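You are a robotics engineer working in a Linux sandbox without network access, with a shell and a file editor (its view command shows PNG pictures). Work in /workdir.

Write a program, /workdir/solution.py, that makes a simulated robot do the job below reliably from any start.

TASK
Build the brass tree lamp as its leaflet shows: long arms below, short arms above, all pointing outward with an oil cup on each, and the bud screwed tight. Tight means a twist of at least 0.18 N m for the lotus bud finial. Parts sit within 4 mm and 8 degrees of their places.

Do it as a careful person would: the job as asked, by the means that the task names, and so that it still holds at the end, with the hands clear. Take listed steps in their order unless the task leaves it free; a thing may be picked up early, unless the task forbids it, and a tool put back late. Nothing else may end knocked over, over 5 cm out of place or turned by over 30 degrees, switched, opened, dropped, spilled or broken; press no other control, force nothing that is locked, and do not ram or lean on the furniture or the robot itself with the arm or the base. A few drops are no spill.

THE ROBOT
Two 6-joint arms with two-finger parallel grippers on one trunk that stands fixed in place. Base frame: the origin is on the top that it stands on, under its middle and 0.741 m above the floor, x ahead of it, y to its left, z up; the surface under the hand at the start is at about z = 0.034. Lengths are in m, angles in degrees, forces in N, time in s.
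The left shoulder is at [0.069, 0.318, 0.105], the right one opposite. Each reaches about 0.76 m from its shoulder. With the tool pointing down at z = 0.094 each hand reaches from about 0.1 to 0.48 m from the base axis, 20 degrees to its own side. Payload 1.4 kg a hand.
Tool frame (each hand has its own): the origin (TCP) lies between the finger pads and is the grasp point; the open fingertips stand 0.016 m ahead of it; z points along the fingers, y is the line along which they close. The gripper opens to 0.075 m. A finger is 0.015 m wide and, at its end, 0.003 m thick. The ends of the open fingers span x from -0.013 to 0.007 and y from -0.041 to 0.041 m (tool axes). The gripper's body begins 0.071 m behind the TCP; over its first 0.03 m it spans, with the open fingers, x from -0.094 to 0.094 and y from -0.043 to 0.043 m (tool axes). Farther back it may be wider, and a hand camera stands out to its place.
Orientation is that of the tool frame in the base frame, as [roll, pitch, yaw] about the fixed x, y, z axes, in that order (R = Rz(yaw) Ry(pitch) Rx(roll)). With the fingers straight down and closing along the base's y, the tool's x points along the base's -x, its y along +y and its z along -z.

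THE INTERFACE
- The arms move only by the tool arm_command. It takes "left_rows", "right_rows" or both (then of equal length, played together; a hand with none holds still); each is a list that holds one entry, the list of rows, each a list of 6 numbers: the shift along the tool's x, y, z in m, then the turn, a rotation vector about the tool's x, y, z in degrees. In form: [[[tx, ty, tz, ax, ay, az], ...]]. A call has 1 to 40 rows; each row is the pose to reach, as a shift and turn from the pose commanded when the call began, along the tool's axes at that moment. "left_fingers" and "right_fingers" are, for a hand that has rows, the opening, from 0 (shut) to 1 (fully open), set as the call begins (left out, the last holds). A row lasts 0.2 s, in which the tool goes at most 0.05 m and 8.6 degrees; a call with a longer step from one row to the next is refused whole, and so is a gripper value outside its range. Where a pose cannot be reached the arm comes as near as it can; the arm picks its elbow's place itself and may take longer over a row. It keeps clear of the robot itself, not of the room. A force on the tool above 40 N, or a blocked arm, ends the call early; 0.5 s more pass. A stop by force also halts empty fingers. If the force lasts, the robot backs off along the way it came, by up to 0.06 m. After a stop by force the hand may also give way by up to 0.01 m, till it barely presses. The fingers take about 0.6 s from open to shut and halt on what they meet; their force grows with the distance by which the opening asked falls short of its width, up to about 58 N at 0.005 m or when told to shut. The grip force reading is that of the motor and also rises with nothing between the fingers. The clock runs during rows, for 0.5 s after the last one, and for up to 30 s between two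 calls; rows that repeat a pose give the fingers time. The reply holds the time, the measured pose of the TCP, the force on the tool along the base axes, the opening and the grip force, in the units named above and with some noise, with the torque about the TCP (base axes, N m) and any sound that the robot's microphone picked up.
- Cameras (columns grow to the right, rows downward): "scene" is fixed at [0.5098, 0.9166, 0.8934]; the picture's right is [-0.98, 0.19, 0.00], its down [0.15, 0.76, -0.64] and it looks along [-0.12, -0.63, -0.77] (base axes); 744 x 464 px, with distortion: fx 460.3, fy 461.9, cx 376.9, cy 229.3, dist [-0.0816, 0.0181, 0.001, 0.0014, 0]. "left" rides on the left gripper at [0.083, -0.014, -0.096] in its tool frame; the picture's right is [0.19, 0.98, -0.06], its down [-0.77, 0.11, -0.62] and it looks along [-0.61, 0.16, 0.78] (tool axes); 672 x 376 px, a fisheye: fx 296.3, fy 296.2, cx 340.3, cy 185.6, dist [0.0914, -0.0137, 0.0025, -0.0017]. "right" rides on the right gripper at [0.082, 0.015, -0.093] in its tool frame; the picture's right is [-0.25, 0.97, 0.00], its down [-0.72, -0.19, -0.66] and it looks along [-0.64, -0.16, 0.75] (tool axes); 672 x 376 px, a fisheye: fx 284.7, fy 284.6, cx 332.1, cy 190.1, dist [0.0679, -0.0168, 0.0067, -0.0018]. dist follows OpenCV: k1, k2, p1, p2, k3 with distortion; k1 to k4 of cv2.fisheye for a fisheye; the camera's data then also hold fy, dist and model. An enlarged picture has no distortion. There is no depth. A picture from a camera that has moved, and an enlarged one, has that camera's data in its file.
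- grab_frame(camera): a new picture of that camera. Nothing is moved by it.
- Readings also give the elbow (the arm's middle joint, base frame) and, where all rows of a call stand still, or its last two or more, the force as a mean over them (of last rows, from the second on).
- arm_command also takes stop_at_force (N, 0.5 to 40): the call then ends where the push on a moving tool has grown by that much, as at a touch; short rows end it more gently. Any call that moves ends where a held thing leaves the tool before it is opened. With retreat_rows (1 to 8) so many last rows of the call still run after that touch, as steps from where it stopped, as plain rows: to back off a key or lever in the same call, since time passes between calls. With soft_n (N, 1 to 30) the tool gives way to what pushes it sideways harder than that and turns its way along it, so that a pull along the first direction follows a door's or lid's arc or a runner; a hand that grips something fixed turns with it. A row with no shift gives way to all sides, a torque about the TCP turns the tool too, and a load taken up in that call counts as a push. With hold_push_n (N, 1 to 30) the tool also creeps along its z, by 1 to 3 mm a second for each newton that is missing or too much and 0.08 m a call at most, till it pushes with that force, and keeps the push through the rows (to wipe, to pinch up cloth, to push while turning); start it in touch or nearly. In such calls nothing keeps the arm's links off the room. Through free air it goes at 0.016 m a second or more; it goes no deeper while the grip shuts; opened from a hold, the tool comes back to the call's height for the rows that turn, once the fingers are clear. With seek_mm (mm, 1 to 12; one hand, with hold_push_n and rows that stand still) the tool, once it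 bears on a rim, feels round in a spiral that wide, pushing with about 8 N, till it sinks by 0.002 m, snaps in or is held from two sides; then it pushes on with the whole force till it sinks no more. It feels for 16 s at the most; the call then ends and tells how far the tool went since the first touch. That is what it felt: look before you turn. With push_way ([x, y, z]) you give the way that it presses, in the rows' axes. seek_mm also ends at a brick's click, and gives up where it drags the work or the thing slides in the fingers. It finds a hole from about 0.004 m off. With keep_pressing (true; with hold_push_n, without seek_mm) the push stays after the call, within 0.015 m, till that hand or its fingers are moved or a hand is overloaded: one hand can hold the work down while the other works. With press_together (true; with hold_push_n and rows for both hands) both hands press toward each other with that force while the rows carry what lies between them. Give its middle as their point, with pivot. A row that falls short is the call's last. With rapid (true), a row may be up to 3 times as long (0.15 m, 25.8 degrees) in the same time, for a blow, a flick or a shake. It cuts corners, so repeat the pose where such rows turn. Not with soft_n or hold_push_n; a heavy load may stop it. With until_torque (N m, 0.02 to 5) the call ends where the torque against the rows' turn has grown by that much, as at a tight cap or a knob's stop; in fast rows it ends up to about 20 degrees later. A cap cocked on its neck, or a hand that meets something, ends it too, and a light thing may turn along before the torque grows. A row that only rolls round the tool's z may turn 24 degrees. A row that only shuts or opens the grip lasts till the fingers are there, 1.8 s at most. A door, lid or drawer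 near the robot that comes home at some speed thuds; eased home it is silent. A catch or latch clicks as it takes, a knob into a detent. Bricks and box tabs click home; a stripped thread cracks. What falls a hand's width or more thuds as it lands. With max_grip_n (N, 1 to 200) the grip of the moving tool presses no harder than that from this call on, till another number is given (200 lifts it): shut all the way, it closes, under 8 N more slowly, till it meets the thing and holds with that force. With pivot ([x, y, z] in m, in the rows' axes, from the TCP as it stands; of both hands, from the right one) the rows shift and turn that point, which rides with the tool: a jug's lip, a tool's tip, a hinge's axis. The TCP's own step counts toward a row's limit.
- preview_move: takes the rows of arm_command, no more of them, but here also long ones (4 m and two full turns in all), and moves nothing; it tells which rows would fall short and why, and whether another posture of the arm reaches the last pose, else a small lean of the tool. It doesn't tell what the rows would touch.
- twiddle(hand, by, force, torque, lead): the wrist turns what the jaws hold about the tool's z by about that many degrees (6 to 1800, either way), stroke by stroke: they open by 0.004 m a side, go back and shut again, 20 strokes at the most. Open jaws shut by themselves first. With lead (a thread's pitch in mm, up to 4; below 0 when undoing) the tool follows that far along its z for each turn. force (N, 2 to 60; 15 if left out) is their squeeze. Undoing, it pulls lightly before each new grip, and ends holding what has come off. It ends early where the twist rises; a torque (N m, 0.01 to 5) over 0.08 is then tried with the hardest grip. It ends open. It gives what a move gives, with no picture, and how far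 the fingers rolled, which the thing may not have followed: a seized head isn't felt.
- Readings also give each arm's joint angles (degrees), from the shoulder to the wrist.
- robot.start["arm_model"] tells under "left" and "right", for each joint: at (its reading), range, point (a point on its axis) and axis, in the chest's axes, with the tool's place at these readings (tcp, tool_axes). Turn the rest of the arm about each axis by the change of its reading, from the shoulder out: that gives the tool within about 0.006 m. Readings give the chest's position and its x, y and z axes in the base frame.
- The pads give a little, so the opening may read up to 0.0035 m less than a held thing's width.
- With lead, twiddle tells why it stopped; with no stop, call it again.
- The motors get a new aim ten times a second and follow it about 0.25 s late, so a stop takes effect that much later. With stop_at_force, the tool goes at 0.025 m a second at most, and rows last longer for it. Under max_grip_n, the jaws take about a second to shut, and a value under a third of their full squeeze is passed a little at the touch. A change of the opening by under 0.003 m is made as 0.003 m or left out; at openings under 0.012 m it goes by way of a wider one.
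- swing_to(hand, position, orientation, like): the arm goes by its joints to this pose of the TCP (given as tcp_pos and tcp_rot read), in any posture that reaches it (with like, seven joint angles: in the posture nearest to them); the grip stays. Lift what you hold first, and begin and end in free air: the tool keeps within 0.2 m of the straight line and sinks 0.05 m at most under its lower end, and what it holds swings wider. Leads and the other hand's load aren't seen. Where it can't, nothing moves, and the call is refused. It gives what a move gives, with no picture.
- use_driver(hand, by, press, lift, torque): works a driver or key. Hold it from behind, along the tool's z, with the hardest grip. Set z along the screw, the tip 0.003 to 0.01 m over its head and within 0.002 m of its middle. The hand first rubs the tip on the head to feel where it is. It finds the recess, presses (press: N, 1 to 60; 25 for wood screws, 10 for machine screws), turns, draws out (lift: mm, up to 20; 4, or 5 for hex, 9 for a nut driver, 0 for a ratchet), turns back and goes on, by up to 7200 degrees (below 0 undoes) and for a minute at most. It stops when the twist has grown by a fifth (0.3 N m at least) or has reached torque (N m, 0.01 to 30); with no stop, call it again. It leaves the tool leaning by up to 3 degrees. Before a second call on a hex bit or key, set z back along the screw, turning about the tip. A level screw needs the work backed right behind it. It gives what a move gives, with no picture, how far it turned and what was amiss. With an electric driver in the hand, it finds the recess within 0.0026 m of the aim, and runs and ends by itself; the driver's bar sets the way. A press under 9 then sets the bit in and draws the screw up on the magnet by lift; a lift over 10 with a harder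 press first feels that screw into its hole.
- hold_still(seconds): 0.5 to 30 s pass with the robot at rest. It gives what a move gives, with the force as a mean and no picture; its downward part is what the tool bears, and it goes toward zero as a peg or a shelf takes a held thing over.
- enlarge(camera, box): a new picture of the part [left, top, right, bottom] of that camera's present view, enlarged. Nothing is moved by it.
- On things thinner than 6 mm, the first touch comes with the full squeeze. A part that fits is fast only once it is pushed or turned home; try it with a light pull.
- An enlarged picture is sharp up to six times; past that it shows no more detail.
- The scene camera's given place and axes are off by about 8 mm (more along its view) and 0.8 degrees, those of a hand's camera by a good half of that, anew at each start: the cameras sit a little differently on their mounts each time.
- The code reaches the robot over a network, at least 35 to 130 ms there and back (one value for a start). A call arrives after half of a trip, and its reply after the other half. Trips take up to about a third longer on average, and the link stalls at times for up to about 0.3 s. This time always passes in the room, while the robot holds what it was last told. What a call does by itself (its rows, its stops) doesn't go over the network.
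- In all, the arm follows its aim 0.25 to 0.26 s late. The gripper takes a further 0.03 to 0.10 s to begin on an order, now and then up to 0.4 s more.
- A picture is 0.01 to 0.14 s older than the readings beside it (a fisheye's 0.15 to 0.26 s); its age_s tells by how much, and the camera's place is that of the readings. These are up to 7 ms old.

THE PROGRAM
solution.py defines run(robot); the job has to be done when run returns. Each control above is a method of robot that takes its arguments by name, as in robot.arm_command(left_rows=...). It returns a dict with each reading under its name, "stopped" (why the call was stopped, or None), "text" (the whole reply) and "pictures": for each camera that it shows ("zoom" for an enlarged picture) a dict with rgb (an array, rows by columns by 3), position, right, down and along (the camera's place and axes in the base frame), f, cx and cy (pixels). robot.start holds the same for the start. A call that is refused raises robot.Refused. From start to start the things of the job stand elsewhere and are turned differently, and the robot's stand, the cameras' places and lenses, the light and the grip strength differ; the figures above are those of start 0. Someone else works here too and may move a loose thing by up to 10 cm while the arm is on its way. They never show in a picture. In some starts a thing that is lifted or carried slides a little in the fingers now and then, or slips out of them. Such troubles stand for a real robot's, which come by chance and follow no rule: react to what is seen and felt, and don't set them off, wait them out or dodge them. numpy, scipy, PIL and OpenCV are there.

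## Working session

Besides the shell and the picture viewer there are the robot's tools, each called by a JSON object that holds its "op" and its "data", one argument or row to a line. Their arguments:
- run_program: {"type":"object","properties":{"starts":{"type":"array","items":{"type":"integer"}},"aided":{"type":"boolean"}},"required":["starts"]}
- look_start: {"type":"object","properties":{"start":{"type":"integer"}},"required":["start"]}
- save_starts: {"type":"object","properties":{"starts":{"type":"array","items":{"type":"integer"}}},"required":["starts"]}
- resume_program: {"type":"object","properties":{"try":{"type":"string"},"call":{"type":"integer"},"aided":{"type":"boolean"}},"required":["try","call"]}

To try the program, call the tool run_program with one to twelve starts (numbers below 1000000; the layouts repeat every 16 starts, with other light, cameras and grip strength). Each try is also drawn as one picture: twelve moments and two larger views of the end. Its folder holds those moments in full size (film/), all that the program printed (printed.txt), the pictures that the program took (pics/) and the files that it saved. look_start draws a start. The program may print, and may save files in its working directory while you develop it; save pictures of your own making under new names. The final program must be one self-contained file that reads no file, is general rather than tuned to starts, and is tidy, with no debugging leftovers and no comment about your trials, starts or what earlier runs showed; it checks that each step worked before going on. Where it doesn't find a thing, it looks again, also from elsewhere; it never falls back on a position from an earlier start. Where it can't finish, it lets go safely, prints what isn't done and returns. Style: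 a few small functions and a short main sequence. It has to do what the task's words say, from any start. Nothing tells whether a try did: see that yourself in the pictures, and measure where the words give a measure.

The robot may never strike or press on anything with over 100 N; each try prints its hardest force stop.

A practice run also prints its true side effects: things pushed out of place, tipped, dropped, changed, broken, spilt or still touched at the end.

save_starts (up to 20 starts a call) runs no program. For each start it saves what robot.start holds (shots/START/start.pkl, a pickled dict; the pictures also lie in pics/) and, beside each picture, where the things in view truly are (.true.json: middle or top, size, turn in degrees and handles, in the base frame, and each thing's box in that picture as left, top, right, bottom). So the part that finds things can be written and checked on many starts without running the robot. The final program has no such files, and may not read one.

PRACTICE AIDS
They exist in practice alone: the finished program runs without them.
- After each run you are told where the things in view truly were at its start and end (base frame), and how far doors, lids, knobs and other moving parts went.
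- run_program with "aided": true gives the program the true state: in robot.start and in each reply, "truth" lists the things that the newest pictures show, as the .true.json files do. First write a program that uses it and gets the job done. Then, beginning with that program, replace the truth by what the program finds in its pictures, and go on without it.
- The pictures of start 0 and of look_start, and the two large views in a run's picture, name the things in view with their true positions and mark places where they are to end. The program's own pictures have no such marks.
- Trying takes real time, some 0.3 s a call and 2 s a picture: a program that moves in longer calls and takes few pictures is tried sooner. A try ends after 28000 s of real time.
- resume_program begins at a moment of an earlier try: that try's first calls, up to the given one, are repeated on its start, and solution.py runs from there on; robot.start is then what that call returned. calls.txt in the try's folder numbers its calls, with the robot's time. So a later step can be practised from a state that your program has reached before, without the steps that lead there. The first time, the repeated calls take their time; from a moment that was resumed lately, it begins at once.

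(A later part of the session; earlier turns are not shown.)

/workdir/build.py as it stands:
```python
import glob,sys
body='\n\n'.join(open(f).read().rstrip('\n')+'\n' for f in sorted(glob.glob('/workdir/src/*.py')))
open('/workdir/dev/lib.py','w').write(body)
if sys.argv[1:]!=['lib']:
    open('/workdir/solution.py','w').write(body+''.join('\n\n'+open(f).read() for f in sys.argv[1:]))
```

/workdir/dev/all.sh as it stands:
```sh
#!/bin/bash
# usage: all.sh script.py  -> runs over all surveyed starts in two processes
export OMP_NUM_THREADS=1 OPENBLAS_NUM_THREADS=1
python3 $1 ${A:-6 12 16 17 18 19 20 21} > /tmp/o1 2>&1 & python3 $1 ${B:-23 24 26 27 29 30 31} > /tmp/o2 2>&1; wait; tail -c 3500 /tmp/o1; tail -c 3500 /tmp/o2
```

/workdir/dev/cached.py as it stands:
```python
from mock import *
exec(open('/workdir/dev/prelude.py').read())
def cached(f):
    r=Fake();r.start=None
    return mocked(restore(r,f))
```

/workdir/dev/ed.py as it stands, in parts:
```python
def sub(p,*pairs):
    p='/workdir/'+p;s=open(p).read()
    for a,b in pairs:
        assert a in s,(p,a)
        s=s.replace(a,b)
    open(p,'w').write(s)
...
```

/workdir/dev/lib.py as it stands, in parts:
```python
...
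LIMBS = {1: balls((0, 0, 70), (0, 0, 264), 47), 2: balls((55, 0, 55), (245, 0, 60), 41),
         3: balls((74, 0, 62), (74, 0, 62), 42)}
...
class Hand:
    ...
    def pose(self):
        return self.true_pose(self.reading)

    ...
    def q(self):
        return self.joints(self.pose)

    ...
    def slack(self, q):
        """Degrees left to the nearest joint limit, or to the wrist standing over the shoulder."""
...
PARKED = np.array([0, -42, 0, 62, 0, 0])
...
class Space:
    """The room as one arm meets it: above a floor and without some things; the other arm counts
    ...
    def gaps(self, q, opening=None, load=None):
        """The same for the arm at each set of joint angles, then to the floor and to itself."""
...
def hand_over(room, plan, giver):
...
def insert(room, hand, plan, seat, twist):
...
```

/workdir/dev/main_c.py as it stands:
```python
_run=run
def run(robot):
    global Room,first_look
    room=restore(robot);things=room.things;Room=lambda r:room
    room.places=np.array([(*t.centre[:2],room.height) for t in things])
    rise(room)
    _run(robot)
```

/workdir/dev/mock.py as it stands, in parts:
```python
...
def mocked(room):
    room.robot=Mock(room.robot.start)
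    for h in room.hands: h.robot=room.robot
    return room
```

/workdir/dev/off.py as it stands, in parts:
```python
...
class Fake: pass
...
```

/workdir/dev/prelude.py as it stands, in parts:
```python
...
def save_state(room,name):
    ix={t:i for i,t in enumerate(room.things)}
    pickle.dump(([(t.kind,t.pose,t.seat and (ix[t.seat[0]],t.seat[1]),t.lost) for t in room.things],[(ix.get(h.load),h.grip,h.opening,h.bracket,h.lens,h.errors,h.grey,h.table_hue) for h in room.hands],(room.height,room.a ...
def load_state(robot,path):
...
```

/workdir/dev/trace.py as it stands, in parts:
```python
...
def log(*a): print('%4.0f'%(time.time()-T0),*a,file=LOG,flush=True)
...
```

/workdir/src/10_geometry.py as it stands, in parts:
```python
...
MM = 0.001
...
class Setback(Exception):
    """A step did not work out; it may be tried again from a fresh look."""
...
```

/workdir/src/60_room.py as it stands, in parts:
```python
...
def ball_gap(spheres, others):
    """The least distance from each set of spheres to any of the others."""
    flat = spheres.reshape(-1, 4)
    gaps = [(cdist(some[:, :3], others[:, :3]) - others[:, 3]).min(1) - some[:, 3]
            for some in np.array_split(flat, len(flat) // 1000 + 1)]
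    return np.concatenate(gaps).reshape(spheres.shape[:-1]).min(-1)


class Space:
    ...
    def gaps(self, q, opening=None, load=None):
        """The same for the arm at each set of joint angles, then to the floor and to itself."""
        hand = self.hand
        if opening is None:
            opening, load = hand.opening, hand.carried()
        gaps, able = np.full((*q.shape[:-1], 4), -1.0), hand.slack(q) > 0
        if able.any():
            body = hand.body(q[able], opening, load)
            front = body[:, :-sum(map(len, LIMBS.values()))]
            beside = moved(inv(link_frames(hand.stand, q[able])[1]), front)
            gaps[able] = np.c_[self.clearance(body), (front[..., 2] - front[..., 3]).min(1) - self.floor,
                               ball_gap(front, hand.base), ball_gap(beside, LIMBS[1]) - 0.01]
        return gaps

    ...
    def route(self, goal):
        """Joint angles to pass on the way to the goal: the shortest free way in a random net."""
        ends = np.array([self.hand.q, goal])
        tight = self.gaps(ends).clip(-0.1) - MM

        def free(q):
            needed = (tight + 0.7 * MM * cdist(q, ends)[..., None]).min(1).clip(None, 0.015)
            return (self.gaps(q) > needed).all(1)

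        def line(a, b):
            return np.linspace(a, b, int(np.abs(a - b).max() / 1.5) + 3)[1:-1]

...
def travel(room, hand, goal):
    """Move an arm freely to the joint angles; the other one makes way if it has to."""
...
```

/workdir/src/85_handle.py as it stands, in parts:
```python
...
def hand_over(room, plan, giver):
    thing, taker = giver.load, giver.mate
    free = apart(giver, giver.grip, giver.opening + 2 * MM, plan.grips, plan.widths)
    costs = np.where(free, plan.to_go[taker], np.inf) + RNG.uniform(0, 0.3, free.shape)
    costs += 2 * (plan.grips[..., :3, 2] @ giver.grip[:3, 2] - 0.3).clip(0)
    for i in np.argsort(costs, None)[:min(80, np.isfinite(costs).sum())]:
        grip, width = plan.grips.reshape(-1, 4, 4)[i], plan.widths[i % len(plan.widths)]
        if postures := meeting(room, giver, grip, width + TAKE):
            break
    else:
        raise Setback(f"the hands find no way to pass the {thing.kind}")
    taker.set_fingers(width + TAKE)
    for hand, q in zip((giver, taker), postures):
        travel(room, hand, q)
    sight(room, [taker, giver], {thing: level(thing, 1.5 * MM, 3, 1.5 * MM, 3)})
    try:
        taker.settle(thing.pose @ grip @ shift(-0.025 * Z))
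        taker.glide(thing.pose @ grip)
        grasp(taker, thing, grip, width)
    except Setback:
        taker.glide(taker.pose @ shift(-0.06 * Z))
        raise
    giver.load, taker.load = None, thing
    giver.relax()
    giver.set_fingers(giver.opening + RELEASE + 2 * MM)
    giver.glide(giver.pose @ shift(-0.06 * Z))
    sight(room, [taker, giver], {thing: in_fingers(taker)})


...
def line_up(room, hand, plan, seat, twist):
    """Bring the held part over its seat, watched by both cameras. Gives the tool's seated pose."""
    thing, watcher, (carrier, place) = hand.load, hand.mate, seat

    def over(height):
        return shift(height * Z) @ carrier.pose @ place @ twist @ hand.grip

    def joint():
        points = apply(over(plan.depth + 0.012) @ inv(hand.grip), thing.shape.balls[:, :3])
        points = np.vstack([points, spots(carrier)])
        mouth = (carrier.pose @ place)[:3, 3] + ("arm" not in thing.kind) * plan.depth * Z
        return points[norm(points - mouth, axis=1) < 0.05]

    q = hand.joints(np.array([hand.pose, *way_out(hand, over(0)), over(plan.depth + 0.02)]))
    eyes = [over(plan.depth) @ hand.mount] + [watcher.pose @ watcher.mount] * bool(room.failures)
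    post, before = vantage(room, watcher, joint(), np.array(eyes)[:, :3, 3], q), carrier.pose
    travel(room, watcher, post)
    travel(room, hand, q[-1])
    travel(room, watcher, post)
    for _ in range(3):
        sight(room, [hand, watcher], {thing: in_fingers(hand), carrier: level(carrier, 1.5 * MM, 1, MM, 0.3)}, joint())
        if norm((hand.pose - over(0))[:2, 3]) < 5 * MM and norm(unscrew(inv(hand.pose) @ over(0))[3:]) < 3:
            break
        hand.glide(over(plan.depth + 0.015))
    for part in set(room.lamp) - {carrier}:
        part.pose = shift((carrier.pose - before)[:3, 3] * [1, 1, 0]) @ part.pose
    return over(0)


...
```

```bash
cd /workdir/dev && export OMP_NUM_THREADS=1 && grep -v -e glide -e fingers /tmp/dry_start19/log.txt | awk '{$1="";print}' | tr '\n' ';' | cut -c1-1000; cat > /tmp/c.py <<'E'
import sys;sys.path.insert(0,'/workdir/dev')
from cached import *
for f,n in ((19,1),(19,3),(19,9),(17,1)):
    r=Fake();r.start=None
    room=mocked(load_state(r,f'/tmp/dry_start{f}/sb{n}.pkl'))
    for h in room.hands: 
        sp=Space(room,h,room.cruise);print(f,n,h.name,h.load and h.load.kind,h.q.round(),h.pose[:3,3].round(2),(sp.gaps(np.array([h.q,PARKED]))*1e3).round().tolist())
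E
python3 /tmp/c.py
```

```text
 shelve cup; pick left cup; put_down left; shelve long arm; drag left long arm; dragged [-0.08 -0.05 -0. ]; shelve long arm; drag left long arm; dragged [-0.09 -0. 0. ]; shelve cup; pick left cup; put_down left; pick left large cross; hand_over large cross left; insert right large cross; pick left long arm; hand_over long arm left; insert right long arm; pick left long arm; hand_over long arm left; insert right long arm; pick left long arm; hand_over long arm left; hand_over long arm right; insert left long arm; pick left long arm; hand_over long arm left; hand_over long arm right; SETBACK the left arm finds no free way; hand_over long arm left; SETBACK the left arm finds no free way; SETBACK the right arm finds no free way; hand_over long arm left; SETBACK the left arm finds no free way; SETBACK the right arm finds no free way; hand_over long arm left; SETBACK the left arm finds no free way; SETBACK the right arm finds no free way; put_down left; SETBACK the left arm finds no free way
19 1 left None [-56.  -2.  63. -77.  -0. 103.] [ 0.33 -0.02  0.26] [[-36.0, 97.0, 161.0, 136.0], [30.0, 247.0, 155.0, 116.0]]
19 1 right long arm [ 62. -10.  34. -37.  -6. -27.] [0.31 0.09 0.34] [[-26.0, 142.0, 265.0, 209.0], [30.0, 225.0, 161.0, 119.0]]
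19 3 left long arm [-56.  62. -67. 110. -80. -91.] [ 0.19 -0.19  0.26] [[-1000.0, -1000.0, -1000.0, -1000.0], [30.0, 176.0, 138.0, 116.0]]
19 3 right None [ -0. -43. -11.  73.  -0.  -0.] [ 0.21 -0.3   0.41] [[-1000.0, -1000.0, -1000.0, -1000.0], [9.0, 253.0, 161.0, 119.0]]
19 9 left long arm [-56.  62. -67. 110. -80. -91.] [ 0.19 -0.19  0.26] [[-1000.0, -1000.0, -1000.0, -1000.0], [30.0, 176.0, 138.0, 116.0]]
19 9 right None [ -0. -43. -11.  73.  -0.  -0.] [ 0.21 -0.3   0.41] [[-1000.0, -1000.0, -1000.0, -1000.0], [9.0, 253.0, 161.0, 119.0]]
17 1 left cup [-91.  22.   3.  42.  47. -61.] [ 0.15 -0.13  0.09] [[20.0, -2.0, 283.0, 203.0], [30.0, 250.0, 151.0, 111.0]]
17 1 right None [ 54.  -3.  14. -12.  22. -66.] [0.33 0.12 0.36] [[30.0, 225.0, 323.0, 225.0], [30.0, 253.0, 155.0, 115.0]]
```

```bash
cd /workdir/dev && grep -n -m1 -B12 -A32 SETBACK /tmp/dry_start19/log.txt | cut -c1-110 | sed 's/  */ /g; s/ F .*//'
```

```text
143- 106 glide gl [ 0. -0. 0.] [-0. -0. -0.] z14.4
144- 106 fingers left 9.0 -> 9.0 0.0
145- 106 glide gl [ 0. -0. 0.] [-0. -0. -0.] z84.4
146- 106 hand_over long arm left
147- 106 fingers right 21.0 -> 21.0 0.1
148- 107 glide gl [-0. 0. -0.] [-0. -0. -0.] z285.1
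149- 107 glide gl [-0. 0. -0.] [-0. -0. 0.] z265.7
150- 107 fingers right 9.0 -> 9.0 0.1
151- 107 fingers left 18.0 -> 18.0 0.0
152- 107 glide gl [ 0. 0. -0.] [-0. -0. 0.] z258.0
153- 107 hand_over long arm right
154- 107 fingers left 21.0 -> 21.0 0.0
155: 114 SETBACK the left arm finds no free way
156- 114 glide gl [ -84.5 113.6 -106.6] [6.7 5. 0. ] z261.0
157- 114 glide gl [ -72.1 105.4 -107.2] [7.5 5.1 0. ] z256.3
158- 114 fingers left 9.0 -> 9.0 0.0
159- 114 fingers right 18.0 -> 18.0 0.1
160- 114 glide gl [ 8.5 -0.8 3.4] [-0.1 -0.7 -0.2] z410.1
161- 114 hand_over long arm left
162- 114 fingers right 32.0 -> 32.0 0.1
163- 121 SETBACK the left arm finds no free way
164- 122 SETBACK the right arm finds no free way
165- 124 hand_over long arm left
166- 124 fingers right 32.0 -> 32.0 0.1
167- 128 SETBACK the left arm finds no free way
168- 129 SETBACK the right arm finds no free way
169- 130 hand_over long arm left
170- 130 fingers right 32.0 -> 32.0 0.1
171- 134 SETBACK the left arm finds no free way
172- 136 SETBACK the right arm finds no free way
173- 136 put_down left
174- 145 SETBACK the left arm finds no free way
175- 146 SETBACK the right arm finds no free way
176- 147 hand_over long arm left
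177- 147 fingers right 32.0 -> 32.0 0.1
178- 150 SETBACK the left arm finds no free way
179- 151 SETBACK the right arm finds no free way
180- 152 hand_over long arm left
181- 152 fingers right 32.0 -> 32.0 0.1
182- 155 SETBACK the left arm finds no free way
183- 156 SETBACK the right arm finds no free way
184- 156 put_down left
185- 161 SETBACK the left arm finds no free way
186- 162 SETBACK the right arm finds no free way
```

```bash
cd /workdir/dev && export OMP_NUM_THREADS=1 && cat > /tmp/e.py <<'E'
import sys;sys.path.insert(0,'/workdir/dev')
from ed import *
sub('src/60_room.py',('''then to the floor and to itself."""''','''then to floor, itself and its limits."""'''),
('''        gaps, able = np.full((*q.shape[:-1], 4), -1.0), hand.slack(q) > 0
        if able.any():''','''        gaps, slack = np.full((*q.shape[:-1], 5), -1.0), hand.slack(q)
        if (able := slack > -8).any():'''),
('''ball_gap(beside, LIMBS[1]) - 0.01]''','''ball_gap(beside, LIMBS[1]) - 0.01, 0.015 + slack[able] * MM]'''),
('self.gaps(ends).clip(-0.1) - MM','self.gaps(ends) - MM'))
open('/workdir/src/60_room.py','a').write('''

def arrange(room, hand, goal, mate_goal):
    """Move both arms. The first comes back if it had to make way for its mate."""
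    for arm, q in ((hand, goal), (hand.mate, mate_goal), (hand, goal)):
        travel(room, arm, q)
''')
sub('src/85_handle.py',('''    for hand, q in zip((giver, taker), postures):
        travel(room, hand, q)
''','''    arrange(room, giver, *postures)
'''),('''    travel(room, watcher, post)
    travel(room, hand, q[-1])
    travel(room, watcher, post)
''','''    arrange(room, watcher, post, q[-1])
'''))
E
python3 /tmp/e.py; cd /workdir; python3 build.py dev/prelude.py dev/trace.py dev/main_c.py; cd dev; A="19" B="24" timeout 570 ./all.sh dry.py || tail -n 9 /tmp/o1 /tmp/o2
```

```text
The lamp is built, and the bud bore 0.40 N m.
== 19 cpu 243 calls 670 rows 5450 {'pick': 22, 'hand_over': 19, 'insert': 20, 'put_down': 2, 'drag': 2} {' the left arm finds no free way': 2, ' the right arm finds no free way': 1, ' no grip brings the short arm to its place': 2}
The lamp is built, and the bud bore 0.40 N m.
== 24 cpu 235 calls 603 rows 4711 {'pick': 22, 'hand_over': 12, 'insert': 20, 'put_down': 2, 'drag': 6} {' the left arm finds no free way': 1}
```

```bash
cd /workdir && cat >> dev/trace.py <<'E'
_work=work;NW=[0,0]
def work(room):
    NW[0]+=1;NW[1]+=room.failures>0
    if room.things: save_state(room,f'state{NW[0]}.pkl')
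    log('WORK',NW[0],'t',room.hands[0].reply.get('time_s'),'cpu %.0f'%time.process_time())
    if NW[1]>22 or NW[0]>60: room.failures=99;raise Setback('dev limit')
    return _work(room)
E
cat > dev/story.sh <<'E'
#!/bin/bash
# compact story of a traced run
for d in "$@"; do echo "== $d"; grep -v -e '  glide' -e '  fingers' -e '  fit' /workdir/runs/$d/log.txt | awk '{$1="";print}' | sed 's/ WORK \([0-9]*\).*/|\1/; s/long arm/LA/; s/short arm/SA/; s/large cross/LX/; s/small cross/SX/; s/ left/ L/; s/ right/ R/; s/hand_over.*/ho/; s/SETBACK the /!!/; s/SETBACK /!!/; s/insert \(.\).*/ins\1/; s/pick \(.\) /\1:/' | cut -c1-150 | tr '\n' ',' | sed 's/, /,/g;s/,|/ |/g'; echo; done
E
chmod +x dev/story.sh; python3 build.py dev/prelude.py dev/trace.py dev/main_c.py
```

```text
(no output)
```

{"op": "run_program", "data": {
  "starts": [16,17,18,20,21,23],
  "aided": true
}}

```text
start 16: the program ran to its end; ended at 2532 s after 1250 calls; force stops 0; side effects: none; picture: runs/030_start16/film.png
truly, at the start (base frame, m): lamp foot middle [0.319, 0.349, 0.085], turned 19.0 degrees; large cross middle [0.415, 0.595, 0.009], turned 20.0 degrees; long lamp arm middle [0.628, 0.572, 0.006], turned 69.0 degrees; oil cup middle [0.475, 0.224, 0.014], turned -151.0 degrees; long lamp arm middle [0.616, 0.156, 0.006], turned 148.0 degrees; oil cup middle [0.417, 0.186, 0.014], turned -111.0 degrees; long lamp arm middle [0.745, 0.245, 0.006], turned -116.0 degrees; oil cup middle [0.373, 0.519, 0.014], turned -30.0 degrees; long lamp arm middle [0.513, 0.407, 0.006], turned -26.0 degrees; oil cup middle [0.437, 0.307, 0.014], turned 30.0 degrees; small cross middle [0.526, -0.016, 0.009], turned 84.0 degrees; short lamp arm middle [0.536, 0.101, 0.006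], turned -119.0 degrees; oil cup middle [0.358, 0.135, 0.014], turned 150.0 degrees; short lamp arm middle [0.417, 0.088, 0.006], turned -34.0 degrees; oil cup middle [0.207, 0.055, 0.014], turned -95.0 degrees; short lamp arm middle [0.218, -0.166, 0.006], turned 58.0 degrees
truly, at the end (base frame, m): lamp foot middle [0.321, 0.358, 0.085], turned 20.0 degrees; large cross middle [0.321, 0.358, 0.071], turned 21.0 degrees; long lamp arm middle [0.263, 0.336, 0.089], turned -159.0 degrees; oil cup middle [0.285, 0.453, 0.12], turned -154.0 degrees; long lamp arm middle [0.343, 0.3, 0.089], turned -69.0 degrees; oil cup middle [0.383, 0.328, 0.198], turned -131.0 degrees; long lamp arm middle [0.299, 0.416, 0.089], turned 111.0 degrees; oil cup middle [0.356, 0.262, 0.12], turned -35.0 degrees; long lamp arm middle [0.379, 0.38, 0.089], turned 21.0 degrees; oil cup middle [0.26, 0.388, 0.198], turned -64.0 degrees; small cross middle [0.321, 0.358, 0.148], turned 64.0 degrees; short lamp arm middle [0.34, 0.397, 0.166], turned 64.0 degrees; oil cup middle [0.225, 0.322, 0.12], turned 172.0 degrees; short lamp arm middle [0.302, 0.318, 0.166], turned -116.0 degrees; oil cup middle [0.351, 0.419, 0.198], turned 34.0 degrees; short lamp arm middle [0.361, 0.339, 0.166], turned -26.0 degrees
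Setback: the long arm has moved
Setback: the right arm was stopped: out of reach
Setback: the right arm was stopped: out of reach
Setback: the right arm was stopped: out of reach
Setback: the left arm was stopped: out of reach
Setback: the right arm was stopped: out of reach
Setback: the right arm was stopped: out of reach
Setback: the short arm is not where it should be
Setback: the fingers missed the cup
Setback: the left arm was stopped: stopped in row 1 (left hand): the held thing left the tool; the commanded pose is now the measured one
The lamp is built, and the bud bore 0.39 N m.

start 17: the program ran to its end; ended at 2528 s after 1284 calls; force stops 0; side effects: none; picture: runs/030_start17/film.png
truly, at the start (base frame, m): lamp foot middle [0.275, 0.335, 0.087], turned 165.0 degrees; large cross middle [0.419, -0.138, 0.003], turned 129.0 degrees; long lamp arm middle [0.748, 0.281, 0.024], turned 141.0 degrees; oil cup middle [0.349, 0.08, 0.008], turned -71.0 degrees; long lamp arm middle [0.575, 0.242, 0.0], turned -51.0 degrees; oil cup middle [0.496, 0.142, 0.008], turned -143.0 degrees; long lamp arm middle [0.616, 0.109, 0.0], turned 138.0 degrees; oil cup middle [0.576, 0.51, 0.008], turned -122.0 degrees; long lamp arm middle [0.456, 0.044, 0.0], turned 150.0 degrees; oil cup middle [0.66, 0.505, 0.008], turned 101.0 degrees; small cross middle [0.218, 0.129, 0.003], turned -152.0 degrees; short lamp arm middle [0.359, 0.143, 0.0], turned 0.0 degrees; oil cup middle [0.406, 0.471, 0.008], turned -159.0 degrees; short lamp arm middle [0.228, -0.003, 0.0], turned 79.0 degrees; oil cup middle [0.097, -0.051, 0.008], turned 2.0 degrees; short lamp arm middle [0.301, -0.211, 0.0], turned 119.0 degrees
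truly, at the end (base frame, m): lamp foot middle [0.275, 0.341, 0.087], turned 165.0 degrees; large cross middle [0.275, 0.342, 0.072], turned 75.0 degrees; long lamp arm middle [0.209, 0.36, 0.092], turned 165.0 degrees; oil cup middle [0.165, 0.371, 0.126], turned 5.0 degrees; long lamp arm middle [0.257, 0.275, 0.092], turned -105.0 degrees; oil cup middle [0.384, 0.312, 0.126], turned -129.0 degrees; long lamp arm middle [0.293, 0.408, 0.092], turned 75.0 degrees; oil cup middle [0.239, 0.407, 0.213], turned -122.0 degrees; long lamp arm middle [0.342, 0.323, 0.092], turned -15.0 degrees; oil cup middle [0.305, 0.451, 0.126], turned 59.0 degrees; small cross middle [0.275, 0.341, 0.157], turned -151.0 degrees; short lamp arm middle [0.299, 0.298, 0.178], turned -61.0 degrees; oil cup middle [0.209, 0.304, 0.213], turned -156.0 degrees; short lamp arm middle [0.233, 0.317, 0.178], turned -151.0 degrees; oil cup middle [0.312, 0.275, 0.213], turned 144.0 degrees; short lamp arm middle [0.318, 0.365, 0.178], turned 29.0 degrees
Setback: the cup is not where it should be
Setback: no grip brings the long arm to its place
Setback: the bud does not slide on
The lamp is built, and the bud bore 0.38 N m.

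start 18: the program ran to its end; ended at 3255 s after 1806 calls; force stops 1, the hardest at 50 N; side effects: none; picture: runs/030_start18/film.png
truly, at the start (base frame, m): lamp foot middle [0.367, 0.165, 0.081], turned 154.0 degrees; large cross middle [0.414, 0.357, 0.002], turned -107.0 degrees; long lamp arm middle [0.748, 0.378, -0.002], turned 165.0 degrees; oil cup middle [0.564, 0.579, 0.006], turned -90.0 degrees; long lamp arm middle [0.253, 0.416, -0.002], turned -170.0 degrees; oil cup middle [0.38, 0.523, 0.006], turned 87.0 degrees; oil cup middle [0.523, 0.365, 0.006], turned -96.0 degrees; long lamp arm middle [0.476, 0.229, -0.002], turned 38.0 degrees; oil cup middle [0.142, 0.234, 0.006], turned 69.0 degrees; small cross middle [0.293, 0.305, 0.002], turned 55.0 degrees; short lamp arm middle [0.544, 0.009, -0.001], turned 147.0 degrees; oil cup middle [0.114, 0.098, 0.006], turned -27.0 degrees; short lamp arm middle [0.505, 0.125, -0.001], turned -39.0 degrees; oil cup middle [0.073, -0.14, 0.006], turned 115.0 degrees; short lamp arm middle [0.359, -0.186, -0.001], turned 169.0 degrees; oil cup middle [0.297, -0.218, 0.006], turned -74.0 degrees
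truly, at the end (base frame, m): lamp foot middle [0.367, 0.165, 0.081], turned 154.0 degrees; large cross middle [0.367, 0.165, 0.066], turned -120.0 degrees; long lamp arm middle [0.399, 0.222, 0.085], turned 60.0 degrees; oil cup middle [0.434, 0.187, 0.2], turned -86.0 degrees; long lamp arm middle [0.334, 0.109, 0.085], turned -120.0 degrees; oil cup middle [0.388, 0.097, 0.2], turned -14.0 degrees; long lamp arm middle [0.31, 0.198, 0.085], turned 150.0 degrees; oil cup middle [0.42, 0.258, 0.118], turned -100.0 degrees; long lamp arm middle [0.423, 0.133, 0.085], turned -30.0 degrees; oil cup middle [0.345, 0.234, 0.2], turned 88.0 degrees; small cross middle [0.366, 0.166, 0.147], turned 107.0 degrees; short lamp arm middle [0.38, 0.122, 0.166], turned -73.0 degrees; short lamp arm middle [0.41, 0.18, 0.167], turned 17.0 degrees; oil cup middle [0.459, 0.112, 0.118], turned -152.0 degrees; short lamp arm middle [0.353, 0.21, 0.166], turned 107.0 degrees; oil cup middle [0.299, 0.145, 0.2], turned -74.0 degrees
Setback: the long arm is not on its seat
Setback: the long arm is not where it should be
Setback: the right arm was stopped: stopped in row 12 (right hand): the force on the tool passed its limit at 50 N (the readings are from after the stop) (hand on the other arm); the commanded pose is now the measured one
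Setback: the fingers missed the long arm
Setback: the long arm is not where it should be
Setback: the long arm has moved
Setback: the right arm was stopped: out of reach
Setback: the right arm was stopped: out of reach
Setback: the right arm was stopped: out of reach
Setback: the right arm was stopped: out of reach
Setback: the right arm was stopped: out of reach
Setback: the right arm was stopped: out of reach
Setback: the right arm was stopped: out of reach
Setback: the right arm was stopped: out of reach
Setback: the right arm was stopped: out of reach
Setback: the right arm was stopped: out of reach
Setback: the cup is not on its seat
Setback: the bud slipped from the fingers
Setback: no bud is to be seen
Setback: no bud is to be seen
Setback: no bud is to be seen
Setback: no bud is to be seen
Setback: no bud is to be seen
Setback: dev limit
Not done: 1 x bud not fitted, the bud's twist is 0.00 N m.

start 20: the program ran to its end; ended at 2164 s after 1067 calls; force stops 0; side effects: none; picture: runs/030_start20/film.png
truly, at the start (base frame, m): lamp foot middle [0.304, 0.093, 0.089], turned -100.0 degrees; large cross middle [0.324, -0.034, 0.002], turned -67.0 degrees; long lamp arm middle [0.338, 0.197, -0.001], turned -169.0 degrees; oil cup middle [0.214, 0.495, 0.007], turned 126.0 degrees; long lamp arm middle [0.207, 0.177, -0.001], turned -73.0 degrees; oil cup middle [0.113, 0.061, 0.007], turned -30.0 degrees; long lamp arm middle [0.529, 0.215, -0.001], turned 11.0 degrees; oil cup middle [0.563, 0.289, 0.007], turned -138.0 degrees; long lamp arm middle [0.205, 0.348, -0.001], turned 12.0 degrees; oil cup middle [0.219, 0.39, 0.007], turned 13.0 degrees; small cross middle [0.5, 0.5, 0.002], turned 10.0 degrees; short lamp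 arm middle [0.404, -0.334, -0.001], turned 123.0 degrees; oil cup middle [0.508, 0.06, 0.007], turned 9.0 degrees; short lamp arm middle [0.443, -0.125, 0.028], turned 3.0 degrees; oil cup middle [0.278, -0.23, 0.007], turned -9.0 degrees; short lamp arm middle [0.306, -0.117, -0.001], turned 1.0 degrees
truly, at the end (base frame, m): lamp foot middle [0.303, 0.095, 0.089], turned -99.0 degrees; large cross middle [0.303, 0.096, 0.073], turned 172.0 degrees; long lamp arm middle [0.293, 0.025, 0.094], turned -98.0 degrees; oil cup middle [0.346, 0.029, 0.219], turned -40.0 degrees; long lamp arm middle [0.233, 0.106, 0.094], turned 172.0 degrees; long lamp arm middle [0.374, 0.085, 0.094], turned -8.0 degrees; oil cup middle [0.419, 0.079, 0.13], turned 176.0 degrees; long lamp arm middle [0.314, 0.166, 0.094], turned 82.0 degrees; oil cup middle [0.261, 0.161, 0.219], turned -113.0 degrees; small cross middle [0.303, 0.095, 0.161], turned -57.0 degrees; oil cup middle [0.368, 0.138, 0.219], turned 57.0 degrees; oil cup middle [0.287, -0.02, 0.13], turned 20.0 degrees; oil cup middle [0.187, 0.112, 0.13], turned 31.0 degrees; oil cup middle [0.321, 0.212, 0.13], turned 68.0 degrees; lamp column middle [0.304, 0.095, 0.117], turned 10.0 degrees; lotus bud finial middle [0.303, 0.095, 0.213], turned 10.0 degrees
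Setback: the bud is not where it should be
The lamp is built, and the bud bore 0.34 N m.

start 21: the program ran to its end; ended at 3803 s after 2008 calls; force stops 0; side effects: none; picture: runs/030_start21/film.png
truly, at the start (base frame, m): lamp foot middle [0.36, 0.15, 0.078], turned -143.0 degrees; large cross middle [0.563, 0.406, 0.003], turned 148.0 degrees; long lamp arm middle [0.555, 0.337, 0.0], turned 52.0 degrees; oil cup middle [0.768, 0.348, 0.007], turned 174.0 degrees; long lamp arm middle [0.451, 0.197, 0.0], turned 137.0 degrees; oil cup middle [0.428, 0.344, 0.007], turned 118.0 degrees; long lamp arm middle [0.6, 0.516, 0.0], turned 177.0 degrees; oil cup middle [0.181, 0.267, 0.007], turned -123.0 degrees; long lamp arm middle [0.518, 0.079, 0.0], turned -112.0 degrees; oil cup middle [0.705, 0.44, 0.007], turned -16.0 degrees; small cross middle [0.078, 0.167, 0.003], turned 140.0 degrees; short lamp arm middle [0.451, -0.055, 0.0], turned -111.0 degrees; oil cup middle [0.156, 0.031, 0.007], turned 94.0 degrees; short lamp arm middle [0.377, -0.165, 0.0], turned 167.0 degrees; oil cup middle [0.352, -0.022, 0.007], turned -33.0 degrees; short lamp arm middle [0.287, -0.214, 0.0], turned 62.0 degrees
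truly, at the end (base frame, m): lamp foot middle [0.362, 0.137, 0.078], turned -148.0 degrees; large cross middle [0.362, 0.137, 0.064], turned 118.0 degrees; long lamp arm middle [0.333, 0.191, 0.082], turned 118.0 degrees; oil cup middle [0.801, 0.386, 0.007], turned 96.0 degrees; long lamp arm middle [0.416, 0.166, 0.082], turned 28.0 degrees; oil cup middle [0.408, 0.048, 0.113], turned 109.0 degrees; long lamp arm middle [0.39, 0.083, 0.082], turned -62.0 degrees; oil cup middle [0.339, 0.074, 0.19], turned -176.0 degrees; long lamp arm middle [0.307, 0.108, 0.082], turned -152.0 degrees; oil cup middle [0.499, 0.189, 0.007], turned 38.0 degrees; small cross middle [0.362, 0.137, 0.14], turned 71.0 degrees; short lamp arm middle [0.32, 0.151, 0.159], turned 161.0 degrees; oil cup middle [0.45, 0.184, 0.113], turned -151.0 degrees; short lamp arm middle [0.403, 0.123, 0.159], turned -19.0 degrees; oil cup middle [0.272, 0.09, 0.113], turned -88.0 degrees; short lamp arm middle [0.377, 0.178, 0.159], turned 69.0 degrees
Setback: the cup has moved
Setback: the right arm was stopped: out of reach
Setback: the cup is not where it should be
Setback: the right arm was stopped: out of reach
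Setback: the cup is not where it should be
Setback: the right arm was stopped: out of reach
Setback: the small cross does not slide on
Setback: the right arm was stopped: out of reach
Setback: the cup is not where it should be
Setback: the cup has moved
Setback: dev limit
Not done: 1 x bud not fitted, 1 x cup not fitted, the bud's twist is 0.00 N m.

start 23: the program ran to its end; ended at 2337 s after 1194 calls; force stops 0; side effects: none; picture: runs/030_start23/film.png
truly, at the start (base frame, m): lamp foot middle [0.4, 0.206, 0.079], turned -50.0 degrees; large cross middle [0.455, 0.542, 0.002], turned 82.0 degrees; long lamp arm middle [0.742, 0.258, -0.001], turned 120.0 degrees; oil cup middle [0.375, 0.391, 0.006], turned -96.0 degrees; long lamp arm middle [0.678, 0.515, -0.001], turned -136.0 degrees; oil cup middle [0.064, -0.091, 0.006], turned -119.0 degrees; long lamp arm middle [0.346, 0.574, -0.001], turned 143.0 degrees; oil cup middle [0.605, 0.147, 0.006], turned -61.0 degrees; long lamp arm middle [0.558, 0.255, -0.001], turned 163.0 degrees; oil cup middle [0.325, 0.352, 0.006], turned 19.0 degrees; small cross middle [0.488, 0.385, 0.002], turned 104.0 degrees; short lamp arm middle [0.462, -0.035, -0.001], turned 56.0 degrees; oil cup middle [0.222, 0.354, 0.006], turned 118.0 degrees; short lamp arm middle [0.195, -0.123, -0.001], turned -43.0 degrees; oil cup middle [0.222, 0.092, 0.006], turned 108.0 degrees; short lamp arm middle [0.353, -0.203, -0.001], turned 131.0 degrees
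truly, at the end (base frame, m): lamp foot middle [0.413, 0.12, 0.079], turned -49.0 degrees; large cross middle [0.413, 0.12, 0.065], turned 41.0 degrees; long lamp arm middle [0.461, 0.162, 0.084], turned 41.0 degrees; oil cup middle [0.405, 0.051, 0.195], turned -95.0 degrees; long lamp arm middle [0.455, 0.072, 0.084], turned -49.0 degrees; oil cup middle [0.344, 0.129, 0.195], turned 150.0 degrees; long lamp arm middle [0.365, 0.078, 0.084], turned -139.0 degrees; oil cup middle [0.422, 0.188, 0.195], turned -22.0 degrees; long lamp arm middle [0.371, 0.168, 0.084], turned 131.0 degrees; oil cup middle [0.481, 0.041, 0.115], turned 26.0 degrees; small cross middle [0.413, 0.12, 0.144], turned 83.0 degrees; short lamp arm middle [0.368, 0.125, 0.163], turned 173.0 degrees; oil cup middle [0.482, 0.111, 0.195], turned 18.0 degrees; short lamp arm middle [0.458, 0.114, 0.163], turned -7.0 degrees; oil cup middle [0.492, 0.189, 0.115], turned -174.0 degrees; short lamp arm middle [0.419, 0.164, 0.163], turned 83.0 degrees
Setback: the long arm has moved
Setback: the foot is not where it should be
Setback: the long arm has moved
Setback: the cup is not where it should be
Setback: the cup is not where it should be
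The lamp is built, and the bud bore 0.47 N m.
```

```bash
cd /workdir; cp -r src /workdir/src_030; dev/story.sh 030_start16 030_start18 030_start21 030_start23 | sed "s/TEXT \[[^]]*\]/T/g" | cut -c1-3300; grep -h TEXT runs/030_start16/log.txt | head -3 | cut -c1-600
```

```text
== 030_start16
|1,shelve LA,drag L LA,!!LA has moved |2,shelve LA,drag L LA |3,look_about,L:LX,insL |4,L:LA,insL |5,L:LA,ho,insR |6,L:LA,ho,insR |7,shelve LA,drag L LA |8,look_about,L:LA,ho,ho,insL |9,L:cup,insL |10,L:cup,insL |11,L:cup,insL |12,L:cup,insL |13,L:spacer,insL |14,L:SX,insL,!!R arm was stopped: out of reach,T |16,insL,!!R arm was stopped: out of reach,T |17,put_down L,L:SX,insL |18,L:SA,ho,insR |19,L:SA,insL |20,R:SA,ho,insL |21,R:SA,ho,insL,!!L arm was stopped: out of reach,T  |22,insL,!!R arm was stopped: out of reach,T |23,insL,!!R arm was stopped: out of reach,T |24,put_down L,!!L arm finds no free way,!!SA is not where it should be |25,look_about,L:SA,ho,ho,insL |26,L:cup,insL |27,L:cup,insL |28,L:cup,insL |29,L:cup,!!fingers missed the cup |30,L:cup,!!L arm was stopped: stopped in row 1 (left hand): the held thing left the tool; the commanded pose is now the measured one,T [-14.6,24.9,14.1,47.9,54.0,-55.3] [ |31,L:cup,ho,ho,insL |32,R:bud,ho,insL |33,screw_down,T [15.6,-11.2,8.2,71.6,-11. |34,review_lamp,look_about,inspect cup,
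== 030_start18
|1,shelve SA,L:SA,put_down L |2,shelve LA,drag L LA |3,look_about,L:LX,insL |4,L:LA,insL |5,L:LA,ho,insR,!!LA is not on its seat |6,insR,!!LA is not where it should be |7,review_lamp,look_about,inspect LA,L:LA,ho,ho,!!R arm was stopped: stopped in row 12 (right hand): the force on the tool passed its limit at 50 N (the readings are from after the stop) (hand on t,T [64.3,-7.8,18.2,-15.6,-27.7,93.5] [-6.8,-59.2,58.6,-9.7,-70.1,-26.9],T [68.9,-18.8,39.1,23.2,-10.3,-34.7] [-6.8,-59.2,58.6,-9.7,-70.1,-26.9],T [70.9,-23.6,48.2,39.6,-3.1,-88.6] [-6.8,-59.2,58.6,-9.7,-70.1,-26.9],T [70.9,-19.4,57.5,26.3,-2.9,-89.1] [-6.8,-59.2,58.6,-9.7,-70.1,-26.9],T [70.9,-19.3,57.4,25.9,-2.9,-89.2] [-6.8,-59.2,58.6,-9.7,-70.1,-26.9],T [70.7,-13.2,59.0,17.9,-3.0,-89.3] [-6.8,-59.2,58.6,-9.7,-70.1,-26.9],T [70.8,-13.3,59.2,17.2,-3.1,-89.2] [-6.8,-59.2,58.6,-9.7,-70.1,-26.9],T [71.2,-23.7,48.2,38.2,-3.3,-89.1] [-6.8,-59.2,58.6,-9.7,-70.1,-26.9],R:LA,T [3.5,-43.3,0.1,60.8,-1.8,-1.0] [71.2,-23.7,48.2,38.2,-3.3,-89.1],T [71.2,-23.7,48.2,38.3,-3.3,-89.1] [3.6,-43.3,0.1,60.8,-1.9,-1.0],T [70.2,-25.6,33.0,35.5,3.2,-88.8] [3.6,-43.3,0.1,60.8,-1.9,-1.0],T [65.5,-7.8,32.2,40.9,-0.3,-7.6] [3.6,-43.3,0.1,60.8,-1.9,-1.0],T [65.6,-4.0,41.1,28.6,-1.1,-7.3] [3.6,-43.3,0.1,60.8,-1.9,-1.0],T [65.3,-3.9,40.8,28.6,-0.8,-7.4] [3.6,-43.3,0.1,60.8,-1.9,-1.0],T [65.2,-4.2,41.0,28.5,-0.8,-7.4] [3.6,-43.3,0.1,60.8,-1.9,-1.0],T [65.5,-4.2,41.1,28.5,-0.8,-7.5] [3.6,-43.3,0.1,60.8,-1.9,-1.0],T [65.2,0.4,42.3,22.6,-0.6,-7.7] [3.7,-43.3,0.1,60.8,-2.0,-1.0],T [65.2,0.4,42.3,22.6,-0.6,-7.7] [3.6,-43.3,0.1,60.8,-1.9,-1.0],T [65.1,-5.3,30.6,40.1,-0.4,-7.6] [3.7,-43.3,0.1,60.8,-2.0,-1.0],ho,T [3.7,-43.3,0.1,60.8,-2.0,-1.0] [65.1,-5.3,30.6,40.1,-0.4,-7.6],T [16.9,3.6,-2.6,67.6,14.8,52.4] [3.6,-43.3,0.1,60.8,-1.9,-1.0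],!!L arm finds no free way,T [-0.2,-41.8,-0.2,63.1,0.1,0.3] [3.7,-43.3,0.1,60.8,-2.0,-1.0],T [-76.1,45.3,-15.8,-2.5,80.5,96.7] [-0.3,-41.8,-0.2,63.1,0.2,0.3],T [16.7,-10.5,-1.5,65.8,10.4,52.5] [-76.0,45.4,-16.0,-2.1,80.5,96.3],T [16.8,3.5,-3.1,67.9,15.4,52.7] [-76.0,46.0,-17.2,0.9,80.5,94.1],T [-72.4,49.7,-28.4,15.4,77.0,84.5] [16.8,3.8,-3.3,66.3,15.7,52.8],T [-70.0,50.3,-27.0,6.2,75.3,91.7] [16.9,4.0,-3.5,64.7,15.6,52.9],T [-69.7,50.1,-26.5,6.7,75.0,91.5] [16.8,4.0,-3.4,66.6,15.8,52.8],T [-69.8,50.3,-27.0,8.1,74.4,90.5] [16.9,3.8,-3.3,66.2,16.0,52.9],!!fingers missed the LA,T [-73.9,49.5,-30.9,22.9,76.6,80.3] [16.9,3.6,-3.5,68.9,17.3,52.8] |9,ho,T [-73.9,49.5,-30.9,23.0,76.6,80.2] [16.9,3.6,-3.5,68.9,17.3,52.8],T [36.4,4.8,6.2,64.9,32.5,99.4] [-74.3,48.5,-29.0,18.0,81.9,83.1],T [-74.7,47.7,-15.9,-2.0,82.6,102.2] [36.5,4.8,6.2,65.9,32.7,99.4],T [-86.8,26.3,0.2,75.0,61.0,40.6] [36.5,4.8,6.3,66.0,32.8,99.4],T [-88.2,19.7,-4.4,79.7,52.5,45.2] [36.5,4.8,6.3,66.0,32.8,99.4],T [-84.9,12.8,12.4,60.7,54.9,67.4] [36.5,4.8,6.3,66.0,32.8,99.4],T [-81.3,12.5,16.4,52.0,54.5,73.6] [36.5,4.8,6.3,66.0,32.7,99.4],T [-81.4,12.6,16.4,53.0,54.0,72.4] [36.4,4.9,6.2,66.3,32.6,99.3],T [36.4,4.9,6.2,66.3,32.6,99.3] [-81.4,12.6,16.4,53.0,54.0,72.4],T [36.4,4.8,6.3,66.2,32.6,99.3] [-81.4,12.5,16.4,52.6,54.0,72.8],T [30.3,5.7,-6.2,81.9,33.9,92.1] [-81.4,12.5,16.4,52.6,54.0,72.8],insL,T [37.0,20.9,-18.1,51.5,36.2,-44.8] [-81.4,12.5,16.4,52.6,54.0,72.8],T [37.6,22.2,-18.9,48.1,36.7,-58.3] [-81.4,12.6,16.4,52.6,54.0
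== 030_start21
|1,shelve cup,drag L cup |2,look_about,shelve cup,drag L cup |3,look_about,shelve cup,drag L cup |4,look_about,shelve cup,drag L cup |5,look_about,shelve cup,drag L cup |6,look_about,shelve cup,drag L cup |7,look_about,shelve cup,drag L cup |8,look_about,shelve cup,drag L cup |9,look_about,shelve cup,drag L cup |10,look_about,shelve cup,drag L cup,!!cup has moved |11,shelve cup,drag L cup |12,look_about,shelve cup,drag L cup |13,look_about,shelve cup,drag L cup |14,look_about,L:LX,insL |15,R:LA,insR |16,L:LA,ho,insR |17,L:LA,ho,insR |18,L:LA,ho,insR |19,R:cup,!!R arm was stopped: out of reach,T |20,L:cup,insL |21,R:cup,!!cup is not where it should be |22,look_about,R:cup,insR |23,R:cup,!!R arm was stopped: out of reach,T |24,L:cup,insL |25,R:cup,!!cup is not where it should be |26,look_about,R:cup,!!R arm was stopped: out of reach,T |27,R:cup,insR |28,L:spacer,insL |29,R:SX,insR,!!SX does not slide on |30,insR |31,R:SA,ho,ho,insR |32,R:SA,ho,insL,!!L arm finds no free way |33,R:SA,ho,insL |34,R:SA,ho,ho,insR |35,R:cup,!!R arm was stopped: out of reach,T |36,R:cup,insR |37,R:cup,insR |38,L:cup,insL |39,L:cup,!!cup is not where it should be |40,look_about,shelve cup,drag L cup,T [1.1,72.4,-53.9,9.2,4.4,64.7] [1.5,-41.7,-0.5,62.0,-1.4,0.1],T [0.8,72.9,-53.9,9.3,4.2,65.0] [1.6,-4,T [0.0,73.7,-53.4,8.7,4.3,65.1] [1.6,-4,T [0.0,73.6,-53.4,9.0,4.2,64.9] [1.5,-41,T [0.3,75.8,-55.7,10.3,4.1,64.8] [1.5,-,T [8.1,55.0,-22.6,-6.7,-2.9,T [8.2,54.9,-22.3,-6.9,-2.9,69.1] [1.5,-41.7,-0.5,62.0,-1.4,0.1] |41,look_about,T [0.0,-42.3,0.9,60.7,-0.3,0.3] [1.6,-41.7,-0.5,62.0,-1.5,0.1],T [1.6,-41.7,-0.5,62.0,-1.5,0.1] [0.0,-42.3,0.9,60.6,-0.3,0.3],T [21.1,16.9,-30.5,55.7,-39.8,-47.0] [1.6,-41.7,-0.5,62.0,-1.5,0.1],T [6.3,28.1,-33.3,45.3,-9.6,-106.0] [1.5,-41.7,-0.5,62.0,-1.4,0.1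],T [43.2,15.4,5.0,25.8,-64.2,-107.4] [1.8,-41.7,-0.5,62.1,-1.8,0.2],T [5.5,5.0,3.8,23.6,-0.9,17.1] [1.8,-41.7,-0.5,62.1,-1.8,0.2],T [-19.4,-2.2,3.6,21.0,41.8,99.9] [1.8,-41.7,-0.5,62.1,-1.8,0.2],T [-21.4,40.7,-48.4,47.8,49.8,109.8] [1.7,-41.7,-0.5,62.1,-1.7,0.2],T [-0.6,-42.0,0.4,61.2,0.5,-0.1] [1.8,-41.7,-0.5,62.1,-1.8,0.2],shelve cup,drag L cup,T [1.8,-41.7,-0.5,62.1,-1.8,0.2] [-0.4,-42.0,0.4,61.2,0.2,0.0],T [-0.4,-42.0,0.4,61.2,0.2,0.0] [1.8,-41.7,-0.5,62.1,-1.8,0.2],T [15.6,71.4,-48.7,-0.9,-15.0,-73.6] [1.8,-41.7,-0.5,62.1,-1.8,0.2],T [15.7,75.7,-51.7,-0.2,-15.3,-73.7] [1.8,-41.7,-0.5,62.1,-1.8,0.2],T [15.7,75.6,-51.3,0.6,-15.3,-73.5] [1.8,-41.7,-0.5,62.1,-1.8,0.2],T [15.7,75.6,-51.6,0.8,-15.3,-73.7] [1.8,-41.7,-0.5,62.1,-1.8,0.2],T [15.6,77.6,-53.0,0.9,-15.0,-73.6] [1.8,-41.7,-0.5,62.1,-1.8,0.2],T [11.0,57.0,-19.3,-16.6,-11.3,-76.1] [1.7,-41.7,-0.5,62.1,-1.7,0.2] |42,look_about,T [-0.2,-42.1,0.3,61.3,0.1,-0.3] [1.8,-41.7,-0.5,62.1,-1.8,0.2],T [1.8,-41.7,-0.5,62.1,-1.8,0.2] [-0.1,-42.1,0.3,61.3,0.0,-0.2],T [-14.2,13.5,-2.9,33.3,39.5,110.7] [1.8,-41.7,-0.5,62.1,-1.8,0.2],T [-36.0,17.5,-14.1,68.8,66.7,92.2] [1.7,-41.7,-0.5,62.1,-1.7,0.2],T [-20.9,25.8,-38.1,53.3,40.4,-30.4] [1.8,-41.7,-0.5,62.1,-1.8,0.2],T [-12.2,30.0,-50.4,43.1,24.8,-101.6] [1.7,-41.7,-0.5,62.1,-1.7,0.2],T [-5.4,43.2,-53.6,49.4,27.0,-110.0] [1.7,-41.7,-0.5,62.0,-1.7,0.2],T [26.4,45.9,-43.6,69.6,-48.0,-104.5] [1.8,-41.7,-0.5,62.0,-1.8,0.2],T [36.0,1.6,13.7,35.5,-53.1,-107.9] [1.7,-41.7,-0.5,62.1,-1.7,0.2],T [0.7,-42.2,0.
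== 030_start23
|1,shelve LA,drag L LA |2,look_about,shelve SA,L:SA,put_down L |3,shelve LA,L:LA,put_down L |4,shelve LA,drag L LA,!!LA has moved |5,shelve LA,drag L LA |6,look_about,L:LX,insL,!!foot is not where it should be |7,review_lamp,look_about,insL |8,L:LA,insL |9,L:LA,ho,insR |10,L:LA,ho,insR |11,shelve LA,drag L LA,!!LA has moved |12,shelve LA,drag L LA |13,look_about,L:LA,ho,ho,insL |14,R:cup,!!cup is not where it should be |15,look_about,L:cup,insL |16,R:cup,insR |17,R:cup,!!cup is not where it should be |18,look_about,L:cup,insL |19,R:cup,insR |20,L:spacer,insL |21,L:SX,insL |22,L:SA,insL |23,R:SA,ho,insL |24,L:SA,ho,insR |25,L:SA,insL |26,L:cup,insL |27,L:cup,insL |28,R:cup,insR |29,L:cup,insL |30,L:bud,insL |31,screw_down,T [-23.9,11.7,-12.0,61.5,-1 |32,review_lamp,look_about,inspect cup,
1337     TEXT ['right hand out of reach, approached as far as the arm can: row 20 (row 20: the arm would meet the other arm; short by 0.004 m and 1.0 degrees)'] [66.1, 1.1, 7.9, 46.2, 0.8, -96.4] [-36.7, 51.4, -48.2, 56.9, 15.0, -27.2]
1343     TEXT ['right hand out of reach, approached as far as the arm can: row 3 (row 3: the arm would meet the other arm; short by 0.007 m and 3.0 degrees)'] [68.5, -1.5, 3.9, 46.6, -1.6, -75.9] [-36.7, 51.4, -48.2, 56.9, 15.0, -27.2]
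1349     TEXT ['right hand out of reach, approached as far as the arm can: row 1 (row 1: the arm would meet the other arm; short by 0.008 m and 8.0 degrees)'] [68.4, -1.5, 3.9, 46.6, -1.6, -75.9] [-36.7, 51.4, -48.2, 56.9, 15.0, -27.2]
```

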